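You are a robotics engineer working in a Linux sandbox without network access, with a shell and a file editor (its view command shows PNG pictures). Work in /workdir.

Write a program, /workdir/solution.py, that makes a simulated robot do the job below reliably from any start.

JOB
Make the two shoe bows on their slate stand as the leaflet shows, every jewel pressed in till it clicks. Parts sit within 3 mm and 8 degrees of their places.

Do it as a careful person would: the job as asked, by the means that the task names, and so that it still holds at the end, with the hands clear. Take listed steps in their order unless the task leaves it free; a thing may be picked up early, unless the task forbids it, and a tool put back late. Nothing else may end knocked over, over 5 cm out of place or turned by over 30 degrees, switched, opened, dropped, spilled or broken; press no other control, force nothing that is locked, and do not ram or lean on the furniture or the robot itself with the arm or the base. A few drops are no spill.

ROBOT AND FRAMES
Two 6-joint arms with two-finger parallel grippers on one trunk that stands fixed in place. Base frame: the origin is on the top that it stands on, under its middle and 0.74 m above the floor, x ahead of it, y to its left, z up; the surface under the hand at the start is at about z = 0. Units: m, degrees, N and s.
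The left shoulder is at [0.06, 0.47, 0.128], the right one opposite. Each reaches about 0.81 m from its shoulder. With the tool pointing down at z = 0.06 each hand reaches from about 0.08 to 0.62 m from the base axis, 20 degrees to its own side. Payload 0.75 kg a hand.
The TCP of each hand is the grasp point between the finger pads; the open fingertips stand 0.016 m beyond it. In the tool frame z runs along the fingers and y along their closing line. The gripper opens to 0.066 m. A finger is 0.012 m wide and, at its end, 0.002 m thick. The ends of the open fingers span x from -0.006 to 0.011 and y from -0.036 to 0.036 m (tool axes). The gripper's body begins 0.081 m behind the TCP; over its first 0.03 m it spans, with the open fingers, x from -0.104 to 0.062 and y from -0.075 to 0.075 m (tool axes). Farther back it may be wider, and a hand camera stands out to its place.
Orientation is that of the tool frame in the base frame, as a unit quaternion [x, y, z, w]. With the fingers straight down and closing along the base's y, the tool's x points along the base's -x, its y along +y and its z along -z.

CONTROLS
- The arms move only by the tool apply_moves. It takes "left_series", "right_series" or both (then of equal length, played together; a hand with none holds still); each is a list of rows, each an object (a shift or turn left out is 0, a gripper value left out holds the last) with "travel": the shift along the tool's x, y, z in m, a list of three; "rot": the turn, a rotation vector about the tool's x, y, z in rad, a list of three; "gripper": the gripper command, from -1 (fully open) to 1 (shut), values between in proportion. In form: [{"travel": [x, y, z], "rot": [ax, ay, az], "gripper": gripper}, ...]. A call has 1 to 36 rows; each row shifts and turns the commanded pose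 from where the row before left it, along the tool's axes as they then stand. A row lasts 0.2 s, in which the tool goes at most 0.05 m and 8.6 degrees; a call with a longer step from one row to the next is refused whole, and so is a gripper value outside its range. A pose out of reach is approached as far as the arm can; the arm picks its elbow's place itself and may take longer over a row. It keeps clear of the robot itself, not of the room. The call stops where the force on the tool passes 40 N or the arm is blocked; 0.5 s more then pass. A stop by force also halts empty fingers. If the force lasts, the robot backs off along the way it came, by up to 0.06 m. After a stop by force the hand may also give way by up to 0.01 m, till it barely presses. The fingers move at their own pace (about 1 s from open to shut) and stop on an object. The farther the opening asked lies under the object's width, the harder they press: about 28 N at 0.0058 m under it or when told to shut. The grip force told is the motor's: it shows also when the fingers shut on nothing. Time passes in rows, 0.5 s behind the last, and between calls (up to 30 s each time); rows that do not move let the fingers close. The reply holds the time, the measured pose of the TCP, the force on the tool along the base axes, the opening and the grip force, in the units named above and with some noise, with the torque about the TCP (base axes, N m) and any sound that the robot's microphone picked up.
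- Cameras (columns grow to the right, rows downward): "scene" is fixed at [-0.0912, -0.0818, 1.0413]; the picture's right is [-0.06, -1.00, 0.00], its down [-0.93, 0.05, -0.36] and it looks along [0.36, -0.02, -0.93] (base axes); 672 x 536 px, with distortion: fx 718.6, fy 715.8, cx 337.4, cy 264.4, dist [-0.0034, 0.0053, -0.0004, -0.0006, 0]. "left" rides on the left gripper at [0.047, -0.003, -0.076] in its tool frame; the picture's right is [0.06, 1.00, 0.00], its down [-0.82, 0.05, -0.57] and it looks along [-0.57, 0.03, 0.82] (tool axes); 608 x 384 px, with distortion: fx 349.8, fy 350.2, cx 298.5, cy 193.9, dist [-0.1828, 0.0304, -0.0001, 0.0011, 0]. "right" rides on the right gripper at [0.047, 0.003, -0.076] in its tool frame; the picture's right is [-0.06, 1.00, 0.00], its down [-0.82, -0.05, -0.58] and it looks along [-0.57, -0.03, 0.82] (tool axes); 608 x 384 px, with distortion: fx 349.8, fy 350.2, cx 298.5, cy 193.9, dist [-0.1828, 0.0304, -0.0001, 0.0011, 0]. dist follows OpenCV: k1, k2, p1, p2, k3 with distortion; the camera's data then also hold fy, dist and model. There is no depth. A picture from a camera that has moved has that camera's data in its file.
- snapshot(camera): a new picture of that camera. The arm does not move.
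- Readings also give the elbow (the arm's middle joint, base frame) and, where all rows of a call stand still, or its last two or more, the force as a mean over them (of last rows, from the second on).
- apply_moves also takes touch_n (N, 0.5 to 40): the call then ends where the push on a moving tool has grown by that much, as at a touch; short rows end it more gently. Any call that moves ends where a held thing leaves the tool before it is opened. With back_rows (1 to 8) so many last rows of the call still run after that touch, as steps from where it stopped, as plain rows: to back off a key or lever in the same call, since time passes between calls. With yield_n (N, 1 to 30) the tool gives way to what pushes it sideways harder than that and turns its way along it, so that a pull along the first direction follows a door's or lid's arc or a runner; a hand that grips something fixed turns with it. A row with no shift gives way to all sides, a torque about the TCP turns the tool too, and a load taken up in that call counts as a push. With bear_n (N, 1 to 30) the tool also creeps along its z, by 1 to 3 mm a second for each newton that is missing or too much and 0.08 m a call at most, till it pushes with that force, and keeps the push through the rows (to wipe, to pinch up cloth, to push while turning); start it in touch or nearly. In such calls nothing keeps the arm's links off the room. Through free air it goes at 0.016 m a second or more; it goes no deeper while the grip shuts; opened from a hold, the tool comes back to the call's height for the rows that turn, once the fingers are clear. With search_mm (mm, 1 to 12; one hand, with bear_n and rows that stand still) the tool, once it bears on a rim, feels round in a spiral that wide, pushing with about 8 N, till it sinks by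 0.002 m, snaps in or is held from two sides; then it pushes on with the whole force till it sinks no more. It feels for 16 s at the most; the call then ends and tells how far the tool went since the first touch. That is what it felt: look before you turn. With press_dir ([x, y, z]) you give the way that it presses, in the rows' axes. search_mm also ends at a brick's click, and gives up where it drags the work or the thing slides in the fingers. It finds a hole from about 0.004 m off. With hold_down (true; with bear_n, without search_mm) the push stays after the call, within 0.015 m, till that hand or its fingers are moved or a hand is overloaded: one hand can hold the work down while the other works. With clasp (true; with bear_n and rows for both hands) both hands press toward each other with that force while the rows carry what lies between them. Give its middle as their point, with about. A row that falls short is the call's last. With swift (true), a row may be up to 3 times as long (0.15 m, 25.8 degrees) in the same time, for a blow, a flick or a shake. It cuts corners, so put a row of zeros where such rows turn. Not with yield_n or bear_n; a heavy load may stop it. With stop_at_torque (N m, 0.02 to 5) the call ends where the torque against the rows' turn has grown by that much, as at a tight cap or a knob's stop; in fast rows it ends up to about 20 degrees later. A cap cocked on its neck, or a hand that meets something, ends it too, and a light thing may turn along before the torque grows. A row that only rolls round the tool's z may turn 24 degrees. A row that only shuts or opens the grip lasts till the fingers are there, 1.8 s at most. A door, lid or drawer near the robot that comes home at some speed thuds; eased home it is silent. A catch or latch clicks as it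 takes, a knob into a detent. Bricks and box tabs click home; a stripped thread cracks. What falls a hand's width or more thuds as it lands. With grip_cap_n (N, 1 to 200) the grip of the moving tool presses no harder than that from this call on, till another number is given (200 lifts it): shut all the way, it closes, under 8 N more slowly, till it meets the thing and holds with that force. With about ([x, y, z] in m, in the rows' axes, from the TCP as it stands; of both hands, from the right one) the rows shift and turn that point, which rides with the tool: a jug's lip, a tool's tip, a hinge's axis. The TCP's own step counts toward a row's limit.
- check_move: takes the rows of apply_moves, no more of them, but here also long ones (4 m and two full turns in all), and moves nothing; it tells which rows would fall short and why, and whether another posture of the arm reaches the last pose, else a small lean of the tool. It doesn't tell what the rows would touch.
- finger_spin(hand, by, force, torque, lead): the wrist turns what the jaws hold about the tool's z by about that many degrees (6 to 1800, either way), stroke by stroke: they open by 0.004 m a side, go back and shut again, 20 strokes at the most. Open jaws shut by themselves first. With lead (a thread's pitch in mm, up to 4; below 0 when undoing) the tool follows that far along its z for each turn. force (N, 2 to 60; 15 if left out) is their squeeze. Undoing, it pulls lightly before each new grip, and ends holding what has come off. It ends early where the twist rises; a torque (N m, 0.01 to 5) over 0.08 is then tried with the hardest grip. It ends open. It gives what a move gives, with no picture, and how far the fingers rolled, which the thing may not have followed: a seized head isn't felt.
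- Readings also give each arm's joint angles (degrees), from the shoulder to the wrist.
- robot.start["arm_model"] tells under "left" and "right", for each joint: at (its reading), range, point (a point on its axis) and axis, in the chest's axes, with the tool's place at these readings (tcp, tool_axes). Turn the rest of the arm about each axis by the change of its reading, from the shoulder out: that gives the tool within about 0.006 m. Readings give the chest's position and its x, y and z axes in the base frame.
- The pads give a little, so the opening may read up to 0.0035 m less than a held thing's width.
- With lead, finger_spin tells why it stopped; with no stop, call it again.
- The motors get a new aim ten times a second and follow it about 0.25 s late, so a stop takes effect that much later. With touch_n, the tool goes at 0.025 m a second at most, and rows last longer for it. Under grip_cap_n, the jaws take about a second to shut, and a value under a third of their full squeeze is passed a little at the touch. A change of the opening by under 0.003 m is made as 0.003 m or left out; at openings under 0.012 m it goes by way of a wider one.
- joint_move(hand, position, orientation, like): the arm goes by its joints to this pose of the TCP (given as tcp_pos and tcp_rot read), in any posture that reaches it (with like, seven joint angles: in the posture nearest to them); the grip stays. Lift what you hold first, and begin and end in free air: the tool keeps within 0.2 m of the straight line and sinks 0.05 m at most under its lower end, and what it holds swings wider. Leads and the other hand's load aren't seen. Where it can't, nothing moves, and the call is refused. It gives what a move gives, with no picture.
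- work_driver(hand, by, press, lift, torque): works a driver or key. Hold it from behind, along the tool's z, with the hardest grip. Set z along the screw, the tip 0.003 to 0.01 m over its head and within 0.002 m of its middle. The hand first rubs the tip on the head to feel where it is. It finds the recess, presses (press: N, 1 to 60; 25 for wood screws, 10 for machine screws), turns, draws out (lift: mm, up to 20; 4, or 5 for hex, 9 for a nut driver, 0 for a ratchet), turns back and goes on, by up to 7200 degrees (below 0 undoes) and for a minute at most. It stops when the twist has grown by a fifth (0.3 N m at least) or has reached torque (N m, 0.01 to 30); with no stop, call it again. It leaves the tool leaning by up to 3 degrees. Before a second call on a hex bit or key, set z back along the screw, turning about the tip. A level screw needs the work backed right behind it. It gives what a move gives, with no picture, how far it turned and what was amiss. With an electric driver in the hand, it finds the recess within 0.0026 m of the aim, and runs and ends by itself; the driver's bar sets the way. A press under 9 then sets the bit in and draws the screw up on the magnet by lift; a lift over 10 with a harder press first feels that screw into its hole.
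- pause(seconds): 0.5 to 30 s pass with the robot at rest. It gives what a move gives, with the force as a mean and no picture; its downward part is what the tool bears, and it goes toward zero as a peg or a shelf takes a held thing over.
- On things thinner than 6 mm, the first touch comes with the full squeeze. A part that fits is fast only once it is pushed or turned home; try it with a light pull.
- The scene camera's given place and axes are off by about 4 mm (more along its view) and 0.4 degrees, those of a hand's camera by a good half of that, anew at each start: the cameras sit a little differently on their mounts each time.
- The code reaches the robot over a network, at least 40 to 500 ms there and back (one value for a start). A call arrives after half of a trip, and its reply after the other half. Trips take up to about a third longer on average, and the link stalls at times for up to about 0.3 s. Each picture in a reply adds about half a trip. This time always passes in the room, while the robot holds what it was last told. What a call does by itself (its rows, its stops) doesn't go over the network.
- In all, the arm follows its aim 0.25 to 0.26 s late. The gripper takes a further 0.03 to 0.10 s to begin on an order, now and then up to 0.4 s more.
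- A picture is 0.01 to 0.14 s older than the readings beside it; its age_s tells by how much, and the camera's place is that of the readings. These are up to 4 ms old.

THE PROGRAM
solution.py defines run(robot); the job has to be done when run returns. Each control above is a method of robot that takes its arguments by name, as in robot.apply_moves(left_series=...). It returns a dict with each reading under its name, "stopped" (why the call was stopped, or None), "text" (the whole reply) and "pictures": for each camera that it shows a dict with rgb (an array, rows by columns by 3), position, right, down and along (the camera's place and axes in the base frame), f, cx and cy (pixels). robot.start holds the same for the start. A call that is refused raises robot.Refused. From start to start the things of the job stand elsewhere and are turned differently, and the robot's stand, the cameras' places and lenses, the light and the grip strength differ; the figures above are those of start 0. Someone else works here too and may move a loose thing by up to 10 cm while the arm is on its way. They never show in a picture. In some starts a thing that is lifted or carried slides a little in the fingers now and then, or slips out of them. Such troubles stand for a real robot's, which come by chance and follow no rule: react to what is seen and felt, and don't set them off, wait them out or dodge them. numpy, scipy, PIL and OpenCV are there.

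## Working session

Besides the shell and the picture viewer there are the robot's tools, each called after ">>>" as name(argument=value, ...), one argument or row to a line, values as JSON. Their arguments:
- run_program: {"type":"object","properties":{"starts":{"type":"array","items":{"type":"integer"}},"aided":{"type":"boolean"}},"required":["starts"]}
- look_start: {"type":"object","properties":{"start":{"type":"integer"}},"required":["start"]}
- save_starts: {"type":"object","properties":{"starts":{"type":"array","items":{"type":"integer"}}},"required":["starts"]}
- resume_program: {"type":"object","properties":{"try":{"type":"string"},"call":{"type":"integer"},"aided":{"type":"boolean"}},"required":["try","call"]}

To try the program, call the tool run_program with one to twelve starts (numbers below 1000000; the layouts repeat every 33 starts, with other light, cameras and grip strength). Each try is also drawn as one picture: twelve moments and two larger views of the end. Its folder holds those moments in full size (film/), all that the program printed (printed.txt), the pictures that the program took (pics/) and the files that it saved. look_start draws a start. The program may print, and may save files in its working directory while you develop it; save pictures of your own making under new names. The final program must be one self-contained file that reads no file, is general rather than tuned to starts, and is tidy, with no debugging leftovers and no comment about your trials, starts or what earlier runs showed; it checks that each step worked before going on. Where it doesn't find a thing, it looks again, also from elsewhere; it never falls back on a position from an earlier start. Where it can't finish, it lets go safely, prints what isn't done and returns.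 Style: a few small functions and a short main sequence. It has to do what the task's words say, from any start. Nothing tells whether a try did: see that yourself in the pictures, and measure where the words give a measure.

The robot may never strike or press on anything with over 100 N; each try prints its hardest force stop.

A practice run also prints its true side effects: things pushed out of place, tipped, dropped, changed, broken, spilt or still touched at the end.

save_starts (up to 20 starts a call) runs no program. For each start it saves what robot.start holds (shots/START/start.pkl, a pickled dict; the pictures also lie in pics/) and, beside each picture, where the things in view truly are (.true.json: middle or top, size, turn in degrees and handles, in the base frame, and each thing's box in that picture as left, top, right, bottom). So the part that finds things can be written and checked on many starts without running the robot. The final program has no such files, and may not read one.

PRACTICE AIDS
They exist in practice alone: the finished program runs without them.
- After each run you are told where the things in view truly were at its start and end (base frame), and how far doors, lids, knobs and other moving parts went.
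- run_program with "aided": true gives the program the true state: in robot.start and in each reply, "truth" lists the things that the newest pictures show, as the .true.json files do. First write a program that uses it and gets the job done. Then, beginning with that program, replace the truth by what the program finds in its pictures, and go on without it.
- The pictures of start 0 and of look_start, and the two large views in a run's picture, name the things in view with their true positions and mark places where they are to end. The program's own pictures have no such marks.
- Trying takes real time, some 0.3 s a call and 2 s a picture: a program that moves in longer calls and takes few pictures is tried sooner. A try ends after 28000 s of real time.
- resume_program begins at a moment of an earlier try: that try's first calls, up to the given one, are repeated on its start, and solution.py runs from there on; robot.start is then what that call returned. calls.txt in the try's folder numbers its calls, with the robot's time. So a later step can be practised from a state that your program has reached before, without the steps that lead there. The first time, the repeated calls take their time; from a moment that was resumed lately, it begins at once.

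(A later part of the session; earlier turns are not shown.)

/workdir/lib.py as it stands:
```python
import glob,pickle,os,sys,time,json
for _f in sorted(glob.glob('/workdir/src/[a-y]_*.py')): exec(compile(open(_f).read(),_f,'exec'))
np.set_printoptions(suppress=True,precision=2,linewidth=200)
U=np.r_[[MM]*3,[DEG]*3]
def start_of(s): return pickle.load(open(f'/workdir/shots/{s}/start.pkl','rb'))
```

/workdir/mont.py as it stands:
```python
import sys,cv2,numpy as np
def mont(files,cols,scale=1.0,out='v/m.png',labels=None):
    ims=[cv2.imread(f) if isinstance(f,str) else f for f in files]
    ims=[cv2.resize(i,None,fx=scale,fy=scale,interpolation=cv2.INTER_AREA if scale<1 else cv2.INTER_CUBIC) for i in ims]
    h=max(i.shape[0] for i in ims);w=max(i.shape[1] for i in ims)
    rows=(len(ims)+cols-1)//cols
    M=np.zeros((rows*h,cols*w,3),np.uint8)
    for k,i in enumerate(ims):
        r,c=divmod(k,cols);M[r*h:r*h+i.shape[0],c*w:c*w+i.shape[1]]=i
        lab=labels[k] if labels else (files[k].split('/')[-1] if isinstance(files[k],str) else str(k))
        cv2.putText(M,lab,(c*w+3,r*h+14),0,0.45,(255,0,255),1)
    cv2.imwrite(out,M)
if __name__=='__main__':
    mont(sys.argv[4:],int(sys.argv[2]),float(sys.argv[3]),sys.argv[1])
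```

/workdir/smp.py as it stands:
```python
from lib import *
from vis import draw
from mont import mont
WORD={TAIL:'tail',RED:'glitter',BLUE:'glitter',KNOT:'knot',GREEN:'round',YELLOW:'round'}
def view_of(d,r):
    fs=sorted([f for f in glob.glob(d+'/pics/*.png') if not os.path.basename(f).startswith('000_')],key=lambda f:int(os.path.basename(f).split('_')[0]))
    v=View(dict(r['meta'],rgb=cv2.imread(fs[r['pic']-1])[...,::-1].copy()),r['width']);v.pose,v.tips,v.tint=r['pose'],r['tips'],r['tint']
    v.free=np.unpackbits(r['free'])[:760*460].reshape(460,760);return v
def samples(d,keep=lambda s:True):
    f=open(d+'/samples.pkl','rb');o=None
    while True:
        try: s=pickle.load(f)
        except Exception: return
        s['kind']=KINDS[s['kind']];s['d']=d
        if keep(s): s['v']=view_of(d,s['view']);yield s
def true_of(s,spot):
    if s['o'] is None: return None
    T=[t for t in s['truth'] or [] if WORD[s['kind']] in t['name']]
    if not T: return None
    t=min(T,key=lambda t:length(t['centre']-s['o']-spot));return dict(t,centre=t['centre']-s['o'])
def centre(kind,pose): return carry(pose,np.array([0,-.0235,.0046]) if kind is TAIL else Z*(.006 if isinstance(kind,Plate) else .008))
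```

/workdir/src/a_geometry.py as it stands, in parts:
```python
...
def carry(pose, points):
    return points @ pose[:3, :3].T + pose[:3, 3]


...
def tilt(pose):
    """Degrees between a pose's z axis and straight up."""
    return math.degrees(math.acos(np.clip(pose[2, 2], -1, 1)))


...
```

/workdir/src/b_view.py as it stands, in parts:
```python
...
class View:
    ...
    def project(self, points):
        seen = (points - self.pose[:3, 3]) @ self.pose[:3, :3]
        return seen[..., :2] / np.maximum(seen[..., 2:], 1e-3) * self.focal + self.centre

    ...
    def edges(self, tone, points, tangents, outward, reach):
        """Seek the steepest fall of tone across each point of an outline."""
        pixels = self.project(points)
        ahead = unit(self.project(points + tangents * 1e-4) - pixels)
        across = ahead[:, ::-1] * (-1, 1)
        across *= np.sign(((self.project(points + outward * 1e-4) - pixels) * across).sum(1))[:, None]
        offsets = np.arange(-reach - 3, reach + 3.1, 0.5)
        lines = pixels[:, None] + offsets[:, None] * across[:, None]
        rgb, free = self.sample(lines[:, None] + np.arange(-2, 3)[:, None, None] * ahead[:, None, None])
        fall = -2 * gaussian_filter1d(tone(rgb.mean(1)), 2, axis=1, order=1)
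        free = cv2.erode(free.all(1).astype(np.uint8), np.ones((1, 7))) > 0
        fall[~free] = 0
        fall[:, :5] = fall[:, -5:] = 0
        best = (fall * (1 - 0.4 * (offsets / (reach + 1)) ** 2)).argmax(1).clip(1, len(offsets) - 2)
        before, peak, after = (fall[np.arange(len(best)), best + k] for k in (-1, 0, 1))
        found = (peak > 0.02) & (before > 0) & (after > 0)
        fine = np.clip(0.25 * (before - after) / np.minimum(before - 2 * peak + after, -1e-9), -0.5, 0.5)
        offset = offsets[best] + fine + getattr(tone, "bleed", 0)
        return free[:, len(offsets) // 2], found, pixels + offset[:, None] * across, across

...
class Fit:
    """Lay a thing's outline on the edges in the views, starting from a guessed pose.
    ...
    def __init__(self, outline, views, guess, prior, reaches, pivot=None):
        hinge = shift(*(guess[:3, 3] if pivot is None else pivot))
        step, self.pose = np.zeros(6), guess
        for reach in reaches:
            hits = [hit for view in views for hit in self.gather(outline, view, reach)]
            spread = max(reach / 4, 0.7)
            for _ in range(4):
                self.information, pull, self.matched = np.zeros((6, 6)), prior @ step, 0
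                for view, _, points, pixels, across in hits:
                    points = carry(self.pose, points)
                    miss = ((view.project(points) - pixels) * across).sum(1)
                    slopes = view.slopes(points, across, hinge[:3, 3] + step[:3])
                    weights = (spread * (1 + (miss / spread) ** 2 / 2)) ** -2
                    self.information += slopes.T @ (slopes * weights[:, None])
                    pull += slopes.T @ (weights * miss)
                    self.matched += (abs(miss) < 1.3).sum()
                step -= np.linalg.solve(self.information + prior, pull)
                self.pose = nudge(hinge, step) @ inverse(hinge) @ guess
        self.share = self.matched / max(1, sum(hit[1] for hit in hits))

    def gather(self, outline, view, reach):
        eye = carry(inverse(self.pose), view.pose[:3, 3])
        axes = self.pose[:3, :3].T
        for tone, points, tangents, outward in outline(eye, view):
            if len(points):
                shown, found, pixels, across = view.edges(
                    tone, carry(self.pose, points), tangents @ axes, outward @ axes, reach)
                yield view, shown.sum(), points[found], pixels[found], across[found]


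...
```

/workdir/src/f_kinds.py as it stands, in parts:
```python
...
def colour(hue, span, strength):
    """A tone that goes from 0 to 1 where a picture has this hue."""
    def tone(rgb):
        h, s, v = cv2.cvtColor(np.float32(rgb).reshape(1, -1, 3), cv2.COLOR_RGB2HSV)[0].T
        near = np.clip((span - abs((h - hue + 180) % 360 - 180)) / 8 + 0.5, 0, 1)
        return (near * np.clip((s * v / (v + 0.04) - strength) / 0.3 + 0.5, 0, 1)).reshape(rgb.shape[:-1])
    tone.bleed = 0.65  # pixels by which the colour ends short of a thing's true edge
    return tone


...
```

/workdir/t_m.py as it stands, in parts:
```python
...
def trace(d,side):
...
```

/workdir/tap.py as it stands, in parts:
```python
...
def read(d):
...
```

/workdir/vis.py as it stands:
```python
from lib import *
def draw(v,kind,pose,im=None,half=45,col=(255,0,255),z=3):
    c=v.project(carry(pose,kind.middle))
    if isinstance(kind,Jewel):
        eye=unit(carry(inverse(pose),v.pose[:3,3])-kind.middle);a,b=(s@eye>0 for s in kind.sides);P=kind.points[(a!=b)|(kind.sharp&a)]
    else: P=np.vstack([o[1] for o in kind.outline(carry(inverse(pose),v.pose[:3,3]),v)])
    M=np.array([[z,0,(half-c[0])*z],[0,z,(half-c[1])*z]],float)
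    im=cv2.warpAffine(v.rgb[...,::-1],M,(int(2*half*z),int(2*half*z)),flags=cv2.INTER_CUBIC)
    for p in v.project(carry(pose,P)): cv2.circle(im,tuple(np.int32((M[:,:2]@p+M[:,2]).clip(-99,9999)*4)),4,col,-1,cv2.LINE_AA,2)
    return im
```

View /workdir/v/m.png

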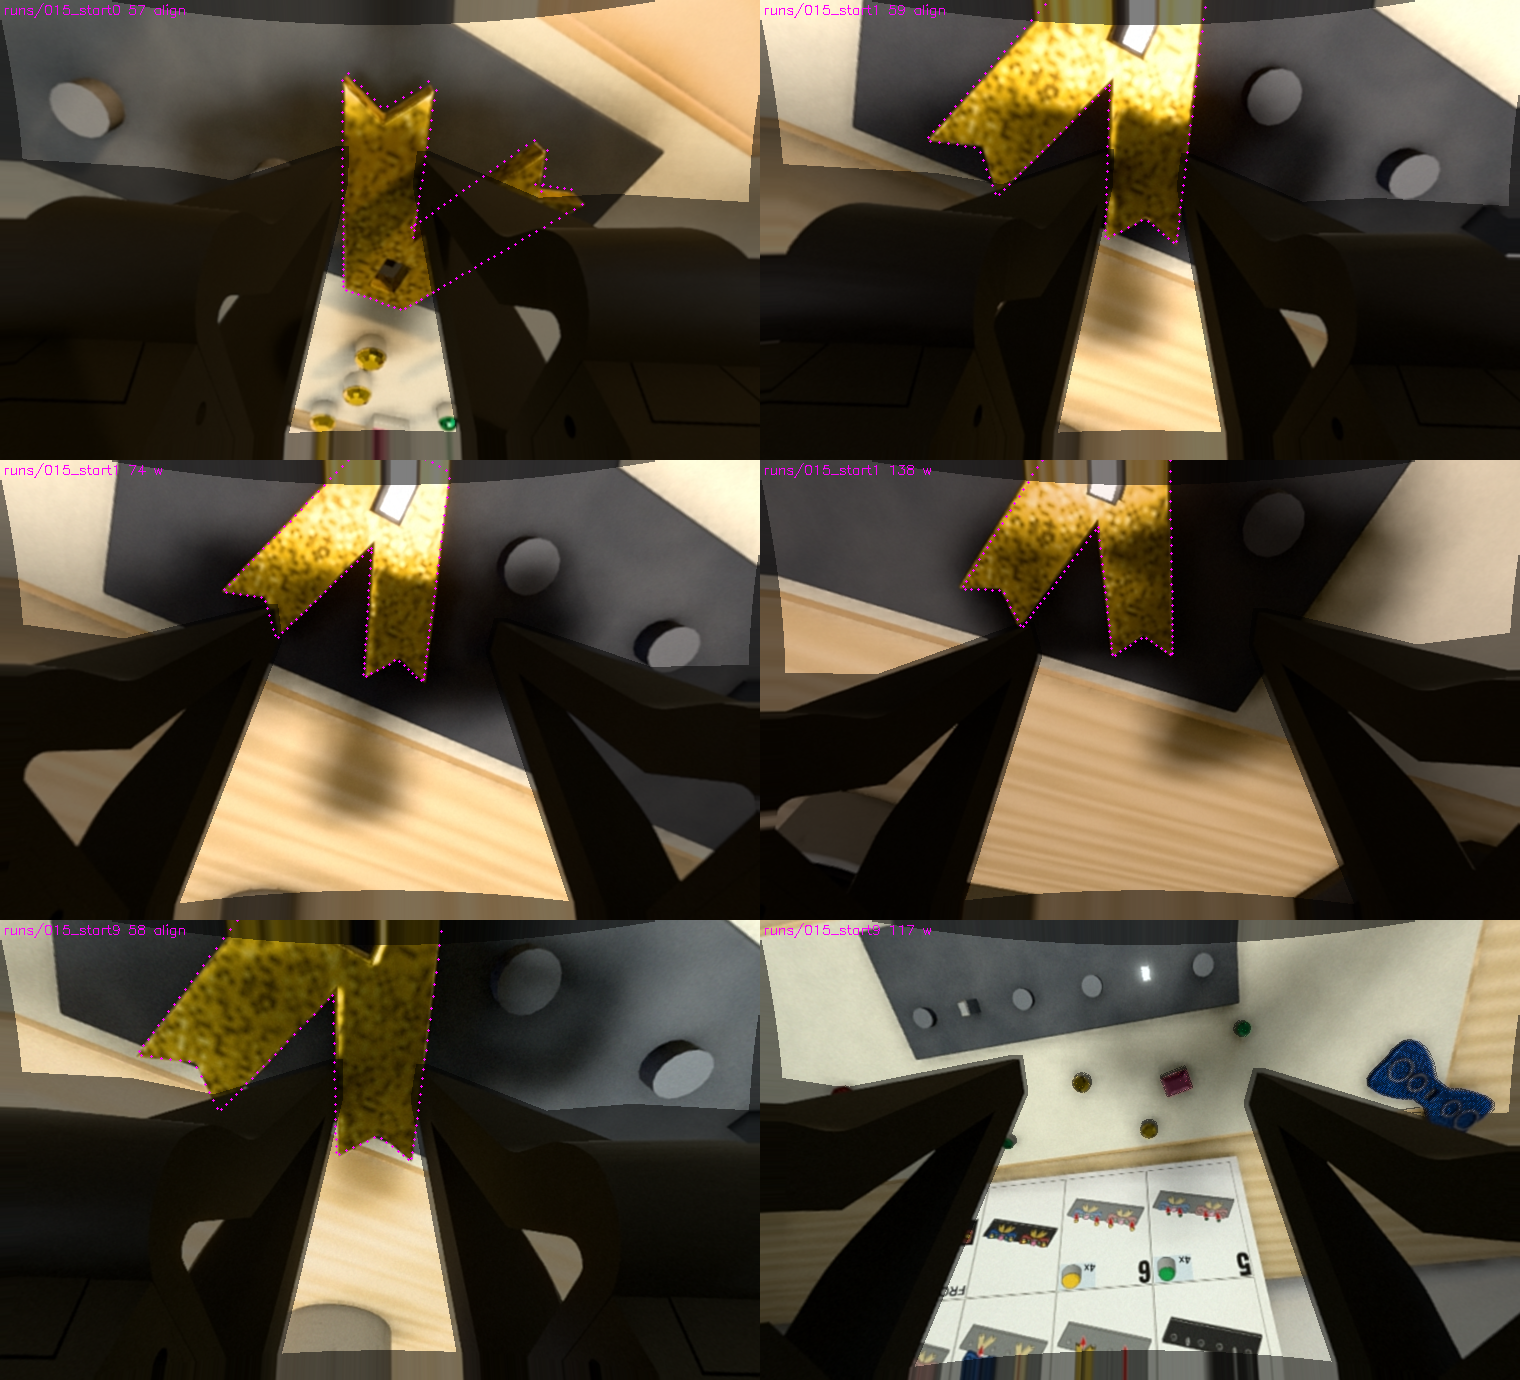

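```bash
cd /workdir; python - <<'EOF'
p='/workdir/src/b_view.py';s=open(p).read()
s=s.replace('''        offset = offsets[best] + fine + getattr(tone, "bleed", 0)
''','''        offset = offsets[best] + fine
''')
s=s.replace('''                for view, _, points, pixels, across in hits:
                    points = carry(self.pose, points)
                    miss = ((view.project(points) - pixels) * across).sum(1)
                    slopes = view.slopes(points, across, hinge[:3, 3] + step[:3])
                    weights = (spread * (1 + (miss / spread) ** 2 / 2)) ** -2
''','''                for view, _, points, pixels, across, bleeds in hits:
                    points = carry(self.pose, points)
                    miss = ((view.project(points) - pixels) * across).sum(1)
                    slopes = view.slopes(points, across, hinge[:3, 3] + step[:3])
                    if bleeds and len(miss):
                        miss -= np.clip(np.median(miss), -1.5, 1.5)
                    weights = (spread * (1 + (miss / spread) ** 2 / 2)) ** -2
                    if bleeds:
                        slopes -= weights @ slopes / (weights.sum() + 2)
''')
s=s.replace("yield view, shown.sum(), points[found], pixels[found], across[found]","yield view, shown.sum(), points[found], pixels[found], across[found], hasattr(tone, \"bleeds\")")
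open(p,'w').write(s)
p='/workdir/src/f_kinds.py';s=open(p).read()
s=s.replace("tone.bleed = 0.65  # pixels by which the colour ends short of a thing's true edge","tone.bleeds = True  # the colour ends a little short of a thing's true edge, or beyond it")
open(p,'w').write(s)
EOF
cat > t_s.py <<'EOF'
from smp import *
for d in sys.argv[1:]:
    for s in samples(d,lambda s:isinstance(s['kind'],Plate)):
        k=s['kind'];t=true_of(s,centre(k,s['guess']))
        if t is None: continue
        o=[]
        for sc in(1,30):
            f=Fit(k.outline,[s['v']],s['guess'],s['args'][0]*sc,(18,10,5,3),*s['args'][1:])
            o.append('%s t%.1f/%d sh%.2f'%(((centre(k,f.pose)-t['centre'])/MM).round(1),tilt(f.pose),t['tilt'],f.share))
        print(d[-8:],s['n'],s['caller'],((centre(k,s['guess'])-t['centre'])/MM).round(1),'|',*o)
EOF
python t_s.py runs/015_start0 runs/015_start1 runs/015_start9 | awk 'NR<12 || NR>38'
```

```text
5_start0 51 align [-0.5 -0.   1.6] | [-0.9 -0.3  1. ] t1.3/2 sh0.83 [-1.2 -0.4  1.7] t0.7/2 sh0.79
5_start0 55 align [-0.6 -0.1  1.8] | [-0.6 -0.1  1.6] t1.1/2 sh0.83 [-0.7 -0.2  1.8] t0.4/2 sh0.82
5_start0 57 align [-0.8 -0.9  2.3] | [-0.4 -0.7  1.7] t0.9/1 sh0.79 [-0.7 -0.8  2.2] t0.2/1 sh0.73
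5_start0 60 align [-1.4 -1.   1.9] | [-1.1 -0.7  1.2] t1.0/1 sh0.81 [-1.3 -0.9  1.7] t0.5/1 sh0.77
5_start0 65 align [-1.4 -0.6  1.5] | [-0.9 -0.4  0.9] t0.6/1 sh0.82 [-1.2 -0.5  1.3] t0.1/1 sh0.77
5_start0 67 enter [-1.1 -0.7  1.9] | [-0.7 -0.6  1.5] t0.3/1 sh0.79 [-0.8 -0.7  1.8] t0.5/1 sh0.77
5_start0 75 align [-1.2 -1.   2.1] | [-0.8 -0.7  1.2] t1.3/2 sh0.81 [-1.1 -0.9  1.8] t1.0/2 sh0.77
5_start0 79 align [-1.1 -0.1  1.7] | [-0.7  0.2  1. ] t0.8/1 sh0.78 [-1.  -0.   1.6] t0.0/1 sh0.75
5_start0 81 enter [-1.1 -0.7  2. ] | [-0.7 -0.5  1.6] t0.6/1 sh0.83 [-0.9 -0.6  2.1] t0.6/1 sh0.78
5_start0 87 align [-0.8  0.2  2.6] | [-0.4  0.4  1.8] t1.2/1 sh0.79 [-0.6  0.2  2.3] t0.7/1 sh0.73
5_start0 91 align [-0.9 -0.3  2.2] | [-0.5 -0.   1.4] t0.9/1 sh0.81 [-0.8 -0.2  2. ] t0.1/1 sh0.74
5_start1 133 enter [-0.3 -0.   1.7] | [-0.4  0.1  0.9] t1.5/3 sh0.94 [-0.3  0.   1.7] t0.2/3 sh0.90
5_start1 138 w [-1.7 -1.4 -1.2] | [-0.8 -0.5 -0.6] t0.9/0 sh0.99 [-0.8 -0.5 -0.7] t0.7/0 sh0.99
5_start1 180 w [-0.1  1.3  1.4] | [-0.3  0.5 -0.3] t0.1/0 sh0.76 [-1.   0.1  1.1] t0.2/0 sh0.74
5_start1 188 align [-1.3 -0.1  2.4] | [-0.9 -0.   0.6] t0.2/1 sh0.89 [-1.7 -0.4  2.1] t0.6/1 sh0.84
5_start1 195 align [-0.7  0.2  1.5] | [-0.3  0.3  0.8] t0.8/1 sh0.88 [-0.5  0.2  1.3] t0.6/1 sh0.91
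5_start1 198 align [-0.8  0.   1.4] | [-0.4  0.2  0.7] t0.5/1 sh0.90 [-0.7  0.1  1.3] t0.3/1 sh0.91
5_start1 205 align [-0.3 -0.4  1.4] | [ 0.2 -0.1  0.5] t0.6/1 sh0.88 [-0.1 -0.3  1.1] t0.4/1 sh0.91
5_start1 210 align [-0.5 -0.1  0.6] | [-0.1  0.1  0.2] t0.8/1 sh0.92 [-0.3 -0.   0.6] t0.1/1 sh0.89
5_start1 212 enter [-0.5 -0.3  1.2] | [-0.2 -0.1  0.8] t1.8/2 sh0.88 [-0.4 -0.3  1.2] t1.2/2 sh0.88
5_start1 220 align [-1.3  0.3  0.2] | [-0.7  0.6  0.4] t2.6/3 sh0.88 [-0.8  0.5  0.7] t1.9/3 sh0.81
5_start1 225 align [-0.6 -0.5  1.3] | [-0.3 -0.4  0.8] t1.0/1 sh0.93 [-0.5 -0.5  1.3] t0.6/1 sh0.88
5_start1 227 enter [-0.7  0.1  1.3] | [-0.3  0.3  0.9] t0.7/1 sh0.89 [-0.5  0.2  1.3] t0.3/1 sh0.89
5_start1 232 w [-1.7 -0.6 -1.4] | [-0.4  0.1 -0.3] t0.3/0 sh0.79 [-0.3  0.1 -0.6] t0.2/0 sh0.79
5_start1 234 w [-0.5  1.   0.7] | [-0.4  0.2  0.2] t1.1/0 sh0.76 [-0.7  0.1  0.5] t0.4/0 sh0.75
5_start1 240 align [0.2 0.8 4.6] | [-0.3  0.4  1.1] t7.2/7 sh0.93 [-1.   0.3  4.1] t0.6/7 sh0.59
5_start1 242 align [-0.3 -0.6  1.5] | [ 0.  -0.1  1. ] t1.0/1 sh0.90 [-0.3 -0.4  1.5] t0.3/1 sh0.87
5_start1 246 align [-0.8 -0.3  1.4] | [-0.1 -0.1  0.7] t0.1/1 sh0.89 [-0.6 -0.3  1.3] t0.2/1 sh0.86
5_start1 248 enter [-0.7  0.   0.9] | [-0.3  0.1  0.5] t0.3/1 sh0.86 [-0.6  0.   0.8] t0.4/1 sh0.85
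5_start1 253 w [-0.1 -0.6 -1.8] | [-0.2  0.4  0.3] t1.0/0 sh0.77 [ 0.4  0.6 -1. ] t0.3/0 sh0.75
5_start9 54 align [0.8 0.8 1.8] | [0.7 0.9 2.2] t1.4/5 sh0.93 [0.7 0.8 1.7] t0.6/5 sh0.88
5_start9 58 align [ 0.4 -0.1  1.1] | [ 0.4 -0.2  2.1] t2.9/3 sh0.93 [ 0.4 -0.2  1.7] t1.9/3 sh0.91
5_start9 117 w [0.3 0.2 0.5] | [0.3 0.2 0.5] t0.8/0 sh0.00 [0.3 0.2 0.5] t0.8/0 sh0.00
5_start9 158 w [-0.7  0.4  0.3] | [ 0.2 -0.9 -0.3] t1.2/0 sh0.68 [-0.5 -0.5  0.4] t0.9/0 sh0.64
5_start9 166 align [-0.2 -0.4  1.2] | [-0.7 -0.4  0.6] t0.7/1 sh0.81 [-0.9 -0.2  1.1] t1.0/1 sh0.66
5_start9 169 align [-0.9  0.3  1.1] | [-0.6  0.1  0.4] t0.5/1 sh0.82 [-0.8  0.3  1. ] t0.3/1 sh0.77
5_start9 171 enter [-0.5  0.8  1.3] | [-0.   0.5  0.5] t0.6/1 sh0.77 [-0.3  0.7  1.1] t0.2/1 sh0.76
5_start9 176 w [-0.8 -1.  -1.5] | [ 0.3 -0.4  0. ] t0.0/0 sh0.92 [ 0.4 -0.6 -0.5] t0.5/0 sh0.92
```

```bash
cd /workdir; grep -E "pic |tipped" runs/015_start9/log.txt | sed -n 42,62p | cut -c1-120; ls runs/015_start9/pics/*.png | sed -n 44,52p; python mont.py v/m.png 3 0.8 $(ls runs/015_start9/pics/*.png | sed -n 46,51p)
```

```text
102       pic 42
102    tipped? [ -82. -512.   20.] -0.31 yellow jewel [-105.0 -536.6 132.9 y-130.1 t136.7] T[ 147 -204   18] y148 t0
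102    tipped? [ -82. -500.   20.] -0.30 yellow jewel [-104.9 -524.7 132.9 y-153.6 t136.6] T[ 147 -204   18] y148 t0
102    tipped? [ -32. -380.   20.] 0.53 yellow jewel [-31.0 -382.2 12.6 y132.6 t22.1] T[ 147 -204   18] y148 t0
102    tipped? [ 180. -360.   12.] 0.41 yellow jewel [170.7 -355.7 43.9 y76.9 t159.8] T[ 147 -204   18] y148 t0
102    tipped? [ -94. -336.   12.] 0.47 yellow jewel [-95.9 -336.6 17.0 y-46.7 t133.1] T[  92 -159   18] y86 t0
102    tipped? [154. 196.  12.] 1.35 yellow jewel [154.2 188.3 10.0 y-107.9 t0.0] T[155 190  18] y115 t0
105       pic 43
107       pic 44
109       pic 45
109    tipped? [154.17 188.33  17.  ] -0.58 yellow jewel [144.9 173.4 19.3 y69.9 t72.5] T[155 190  18] y115 t0
109    tipped? [204. 350.  12.] 0.79 yellow jewel [196.3 340.7 8.1 y-11.5 t65.1] T[155 190  18] y115 t0
111       pic 46
113       pic 47
115       pic 48
115    tipped? [202.67 340.5   11.04] 1.24 yellow jewel [191.2 336.3 18.6 y4.3 t65.0] T[155 190  18] y115 t0
117       pic 49
121       pic 50
123       pic 51
125       pic 52
127       pic 53
runs/015_start9/pics/119_right.png
runs/015_start9/pics/121_right.png
runs/015_start9/pics/125_left.png
runs/015_start9/pics/127_left.png
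runs/015_start9/pics/129_left.png
runs/015_start9/pics/131_left.png
runs/015_start9/pics/133_left.png
runs/015_start9/pics/135_left.png
runs/015_start9/pics/138_left.png
```

View /workdir/v/m.png

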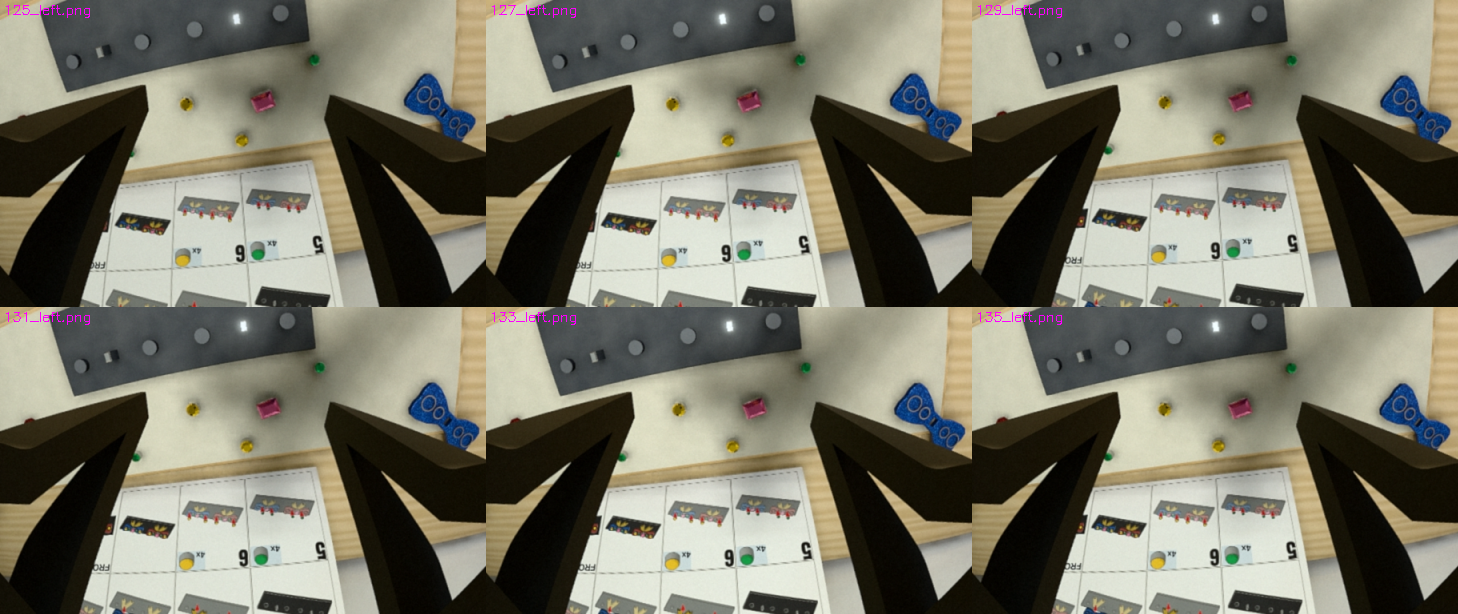

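```bash
cd /workdir; python - <<'EOF'
from t_m import *
st,L=read('runs/015_start9')
for n,t,k,path,q,F,aim,rp in trace('runs/015_start9','left'):
    if 78<=n<=122 and k: print(n,t,k,'cmd',path[-1].round(),'read',q.round(),L[n-1][2]['left_joint angles'],L[n-1][2]['stopped'],[l for l in L[n-1][2]['text'].split('\n') if not l.startswith(('left','right','chest','time'))])
for n,t,k,path,q,F,aim,rp in trace('runs/015_start9','left'):
    if n in(104,): print(path.round())
EOF
```

```text
78 117.5 21 cmd [-48.  16.  93.  -9.  65.  42.] read [-50.  45.  17.  -8. 126. -41.] [49.6, 34.1, 0.0, 28.0, 8.2, 125.5, 41.2] None []
80 118.5 17 cmd [-41.  28.  79.  -3.  55.   2.] read [-50.  45.  17.  -8. 125. -42.] [49.6, 34.0, 0.0, 28.4, 8.3, 125.1, 41.8] None []
82 119.5 13 cmd [-38.  26.  77.   6.  70. -42.] read [-50.  45.  17.  -8. 125. -42.] [49.6, 34.0, 0.0, 28.4, 8.4, 125.1, 41.8] None []
84 120.5 15 cmd [-19. -16. 107.  -1.  90. -22.] read [-50.  45.  17.  -8. 125. -42.] [49.6, 34.0, 0.0, 28.4, 8.5, 125.1, 42.0] None []
104 155.7 16 cmd [-43.  23.  97.  18.  48. -58.] read [-50.  45.  17.  -9. 125. -42.] [49.5, 33.5, 0.0, 27.9, 8.6, 125.4, 42.2] None []
106 156.7 20 cmd [-23.  19. 109. -35.  34.  60.] read [-50.  45.  17.  -9. 125. -42.] [49.5, 33.5, 0.0, 27.9, 8.6, 125.4, 42.2] None []
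108 157.7 25 cmd [ -52.   36.   81.   31.   69. -109.] read [-50.  45.  15.  -9. 126. -43.] [49.6, 33.7, 0.0, 26.7, 9.5, 125.6, 43.1] None []
110 160.1 23 cmd [-18.  18. 106.   9.  39. -29.] read [-50.  45.  15.  -9. 126. -43.] [49.5, 33.7, 0.0, 26.8, 9.5, 125.5, 43.1] None []
112 161.2 21 cmd [ -8.  26.  91. -11.  58.  54.] read [-50.  45.  15.  -9. 126. -43.] [49.5, 33.7, 0.0, 26.7, 9.6, 125.5, 43.2] None []
114 162.2 24 cmd [-32.  26.  99.  36.  53. -98.] read [-50.  45.  15. -10. 126. -43.] [49.5, 33.8, 0.0, 26.3, 9.6, 125.9, 43.5] None []
116 164.3 33 cmd [-79.  53.  48. -10.  86. -54.] read [-50.  45.  15. -10. 126. -44.] [49.5, 33.8, 0.0, 26.1, 9.6, 126.1, 43.5] None []
118 165.3 1 cmd [-79.  53.  48. -10.  86. -54.] read [-50.  45.  15. -10. 126. -44.] [49.5, 33.8, 0.0, 26.1, 9.7, 126.1, 43.5] None []
119 166.2 10 cmd [-50.  46.   8. -10. 132. -45.] read [-49.  45.  16. -10. 125. -44.] [49.0, 33.7, 0.0, 27.0, 9.8, 125.5, 43.6] None []
120 168.2 7 cmd [-46.  47.  31. -11. 107. -71.] read [-45.  50.  30. -11. 106. -70.] [45.3, 38.6, 0.0, 41.0, 10.9, 105.4, 70.3] None []
122 170.6 8 cmd [-24.  16.  73.  -8. 100. -47.] read [-24.  19.  74.  -9.  96. -47.] [23.9, 7.6, 0.0, 85.7, 8.9, 95.6, 47.0] None []
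[[-26. -11. 102.  -2.  92. -27.]
 [-32.  -5.  95.  -2.  93. -31.]
 [-37.   1.  88.  -3.  95. -34.]
 [-40.   7.  79.  -4.  98. -36.]
 [-43.  14.  69.  -5. 102. -38.]
 [-46.  22.  58.  -6. 107. -39.]
 [-48.  31.  43.  -7. 113. -40.]
 [-50.  45.  17.  -8. 125. -42.]
 [-49.  35.  40.  -4. 109. -44.]
 [-48.  30.  54.  -1.  98. -47.]
 [-47.  27.  65.   3.  88. -50.]
 [-47.  25.  74.   7.  78. -52.]
 [-46.  23.  83.  11.  68. -55.]
 [-45.  23.  90.  14.  58. -57.]
 [-43.  23.  97.  18.  48. -58.]
 [-43.  23.  97.  18.  48. -58.]]
```

```bash
cd /workdir; ls; wc -l src/*.py; cat lib.py; cat main_dev.py; cat dev.py
```

```text
__pycache__
cal0.pkl
cal0.py
cal1.pkl
cal2.pkl
dev.py
ds
ds.py
exp.py
fit0.py
fit1.py
fit2.py
geo.py
lib.py
main_dev.py
mont.py
pics
plot.py
rp.py
runs
shots
smp.py
solution.py
src
start0
t1.py
t2.py
t_bias.py
t_cal.py
t_cal2.py
t_cal3.py
t_cal4.py
t_edge.py
t_f.py
t_finger.py
t_j.py
t_leaf.py
t_m.py
t_mos.py
t_o.py
t_odd.py
t_p.py
t_r.py
t_s.py
t_x.py
tap.py
v
vis.py
  122 src/a_geometry.py
  145 src/b_view.py
   51 src/c_stage.py
  163 src/d_arm.py
  100 src/e_motion.py
  133 src/f_kinds.py
   94 src/g_jewels.py
   58 src/h_ground.py
   89 src/i_find.py
  148 src/j_cell.py
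  102 src/k_plan.py
  196 src/l_work.py
   48 src/m_job.py
 1449 total
import glob,pickle,os,sys,time,json
for _f in sorted(glob.glob('/workdir/src/[a-y]_*.py')): exec(compile(open(_f).read(),_f,'exec'))
np.set_printoptions(suppress=True,precision=2,linewidth=200)
U=np.r_[[MM]*3,[DEG]*3]
def start_of(s): return pickle.load(open(f'/workdir/shots/{s}/start.pkl','rb'))
import sys; sys.path.insert(0,'/workdir')
from dev import *
@harness
def run(robot):
    cell=Cell(robot);cell.take_stock(cell.calibrate());mishaps=[0]*10
    for step in leaflet_steps(): lib.do_step(cell,step,mishaps)
    cell.rest(cell.active)
"""Development harness: logging wrappers round the final code."""
import lib,functools,traceback,pickle,os,time
from lib import *
from tap import Tap
out=open('log.txt','w',1);ST={'robot':None,'o':None,'cell':None}
def P(*a): print('%3d'%ST['robot'].n,*a,file=out)
def fmt(pose): return '[%.1f %.1f %.1f y%.1f t%.1f]'%(*pose[:3,3]/MM,heading(pose[:,0]),tilt(pose))
def truth(spot,word=''):
    T=ST['robot'].last or []
    for t in T:
        if 'slate' in t['name'] and ST['o'] is None: ST['o']=np.array([*t['centre'][:2],0])
    T=[t for t in T if word in t['name']]
    if not T or ST['o'] is None: return ''
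    t=min(T,key=lambda t:length(t['centre']-ST['o']-spot))
    return 'T%s y%d t%d'%(np.rint((t['centre']-ST['o'])/MM).astype(int),t['yaw'],t['tilt'])
WORD={TAIL:'tail',RED:'glitter',BLUE:'glitter',KNOT:'knot',GREEN:'round',YELLOW:'round'}
def tr(part): return truth(part.middle,WORD[part.kind])
def wrap(owner,name,after=None,before=None):
    fn=getattr(owner,name)
    @functools.wraps(fn)
    def w(*a,**k):
        t=time.process_time()
        if before: before(*a,**k)
        r=fn(*a,**k);ST['dt']=time.process_time()-t
        if after: after(r,*a,**k)
        return r
    setattr(owner,name,w)
def keep(key): 
    def f(r,*a,**k): ST[key]=r if r is not None else a[0]
    return f
wrap(lib.Fit,'__init__',keep('fit'));wrap(lib,'polish',keep('pol'))
def q(part): return 'sh%.2f/%d'%(ST['fit'].share,ST['fit'].matched) if isinstance(part.kind,Plate) else 'sc%.2f'%ST['pol'][0]
wrap(lib,'follow',lambda r,part,*a:P('    follow',part.kind.name,r,q(part),'d',difference(part.pose,ST['was'])/U,fmt(part.pose),tr(part)),lambda part,*a:ST.update(was=part.pose))
wrap(lib,'follow_place',lambda r,cell,place,view:P('    place',fmt(cell.goal(place)),'' if place.carrier else 'sh%.2f/%d'%(ST['fit'].share,ST['fit'].matched),'MISS',((cell.active.load.pose[:3,3]-cell.goal(place)[:3,3])/MM) if cell.active.load else ''))
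wrap(lib.Arm,'swoop',lambda r,arm,goal,*a,**k:P('      swoop',difference(arm.here,goal)/U,'el%.0f'%arm.link.angles(arm.read)[2]))
wrap(lib.Arm,'sink',lambda r,arm,d,**k:P('      sink %.1f'%(d/MM),arm.here[:3,3]/MM,'F',arm.force,'snaps',arm.snaps))
wrap(lib.Arm,'grip',lambda r,arm,w:P('      grip %.1f -> %.1f'%(w/MM,arm.width/MM),arm.here[:3,3]/MM,'F',arm.force))
wrap(lib.Arm,'picture',lambda r,arm:ST.update(pics=ST.get('pics',0)+1) or P('      pic',ST['pics']))
wrap(lib,'next_move',lambda m,cell,part,goal:P('MOVE',part.kind.name,fmt(part.pose),m.arm.side,'final' if m.final else 'stage',fmt(m.end),'lean %.0f -> %.0f'%(180-tilt(part.pose@turn(Z,m.start)@m.grip),180-tilt(m.end@m.grip)),'grip',m.grip[:3,3]/MM,'%.1fs'%ST['dt']))
wrap(lib,'pick',lambda r,cell,part,m:P('  picked; tips in part',inverse(m.arm.held)[:3,3]/MM))
wrap(lib,'enter',lambda r,*a:P('  enter',r));wrap(lib,'press',lambda r,*a:P('  press',r));wrap(lib,'press_from_above',lambda r,*a:P('  TOPPRESS',r))
wrap(lib,'seat',lambda r,cell,arm,place,m:P('DONE',place.kind.name,tr(cell.part_at(place))) or dump(cell))
wrap(lib,'find_jewel',lambda r,kinds,views,spot,g,tipped:tipped and P('   tipped?',spot/MM,'%.2f'%r[0],r[1].kind.name,fmt(r[1].pose),tr(r[1])))
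wrap(lib.Cell,'take_stock',lambda r,cell,v:P('STOCK %.0fs'%ST['dt'],'missing',[k.name for k in cell.missing()],*['\n      %s %s'%(p.kind.name,fmt(p.pose)) for p in cell.parts if not p.place]) or dump(cell))
wrap(lib.Body,'learn',lambda r,*a:r or P('learn failed'))
wrap(lib.Trouble,'__init__',lambda r,s,*a:P('TROUBLE',*a))
def dump(cell):
    S=dict(n=ST['robot'].n,o=ST['o'],slate=cell.slate,active=cell.arms.index(cell.active),arms=[{k:v for k,v in a.__dict__.items() if k not in('robot','link','load','sightings','paper')} for a in cell.arms],
      parts=[(KINDS.index(p.kind),p.pose,None if not p.place else tuple(p.place.spot)+(KINDS.index(p.kind),)) for p in cell.parts])
    pickle.dump(S,open('state_%d.pkl'%S['n'],'wb'))
def restore(cell,steps,file):
    S=pickle.load(open(file,'rb'));cell.slate=S['slate'];cell.active=cell.arms[S['active']];ST['o']=S['o']
    for a,d in zip(cell.arms,S['arms']): a.__dict__.update(d)
    for k,pose,pl in S['parts']:
        p=Part(KINDS[k],pose);cell.parts.append(p)
        if pl: p.place=[x for s in steps for x in s if x.kind is p.kind and length(x.spot-pl[:3])<1e-3][0]
SF=open('samples.pkl','wb')
def vrec(v): return dict(pic=v.number,pose=v.pose,tips=v.tips,tint=v.tint,width=v.width,free=np.packbits(v.free>0),meta=v.meta)
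def sample(tag,part,view,*a):
    pickle.dump(dict(tag=tag,n=ST['robot'].n,view=vrec(view),kind=KINDS.index(part.kind),guess=part.pose,args=a,truth=ST['robot'].last,o=ST['o'],caller=sys._getframe(4 if tag=='follow' else 3).f_code.co_name),SF);SF.flush()
wrap(lib,'follow',before=lambda part,view,*a:sample('follow',part,view,*a))
def numbered(r,v,picture,width): v.meta={k:x for k,x in picture.items() if k!='rgb'};v.number=ST.get('pics',0)+1
wrap(lib.View,'__init__',numbered)
def harness(main):
    def run(robot):
        ST['robot']=robot=Tap(robot);t=time.time()
        try: main(robot)
        except Exception: P('CRASH',traceback.format_exc())
        P('END real %.0fs cpu %.0fs'%(time.time()-t,time.process_time()))
    return run
```

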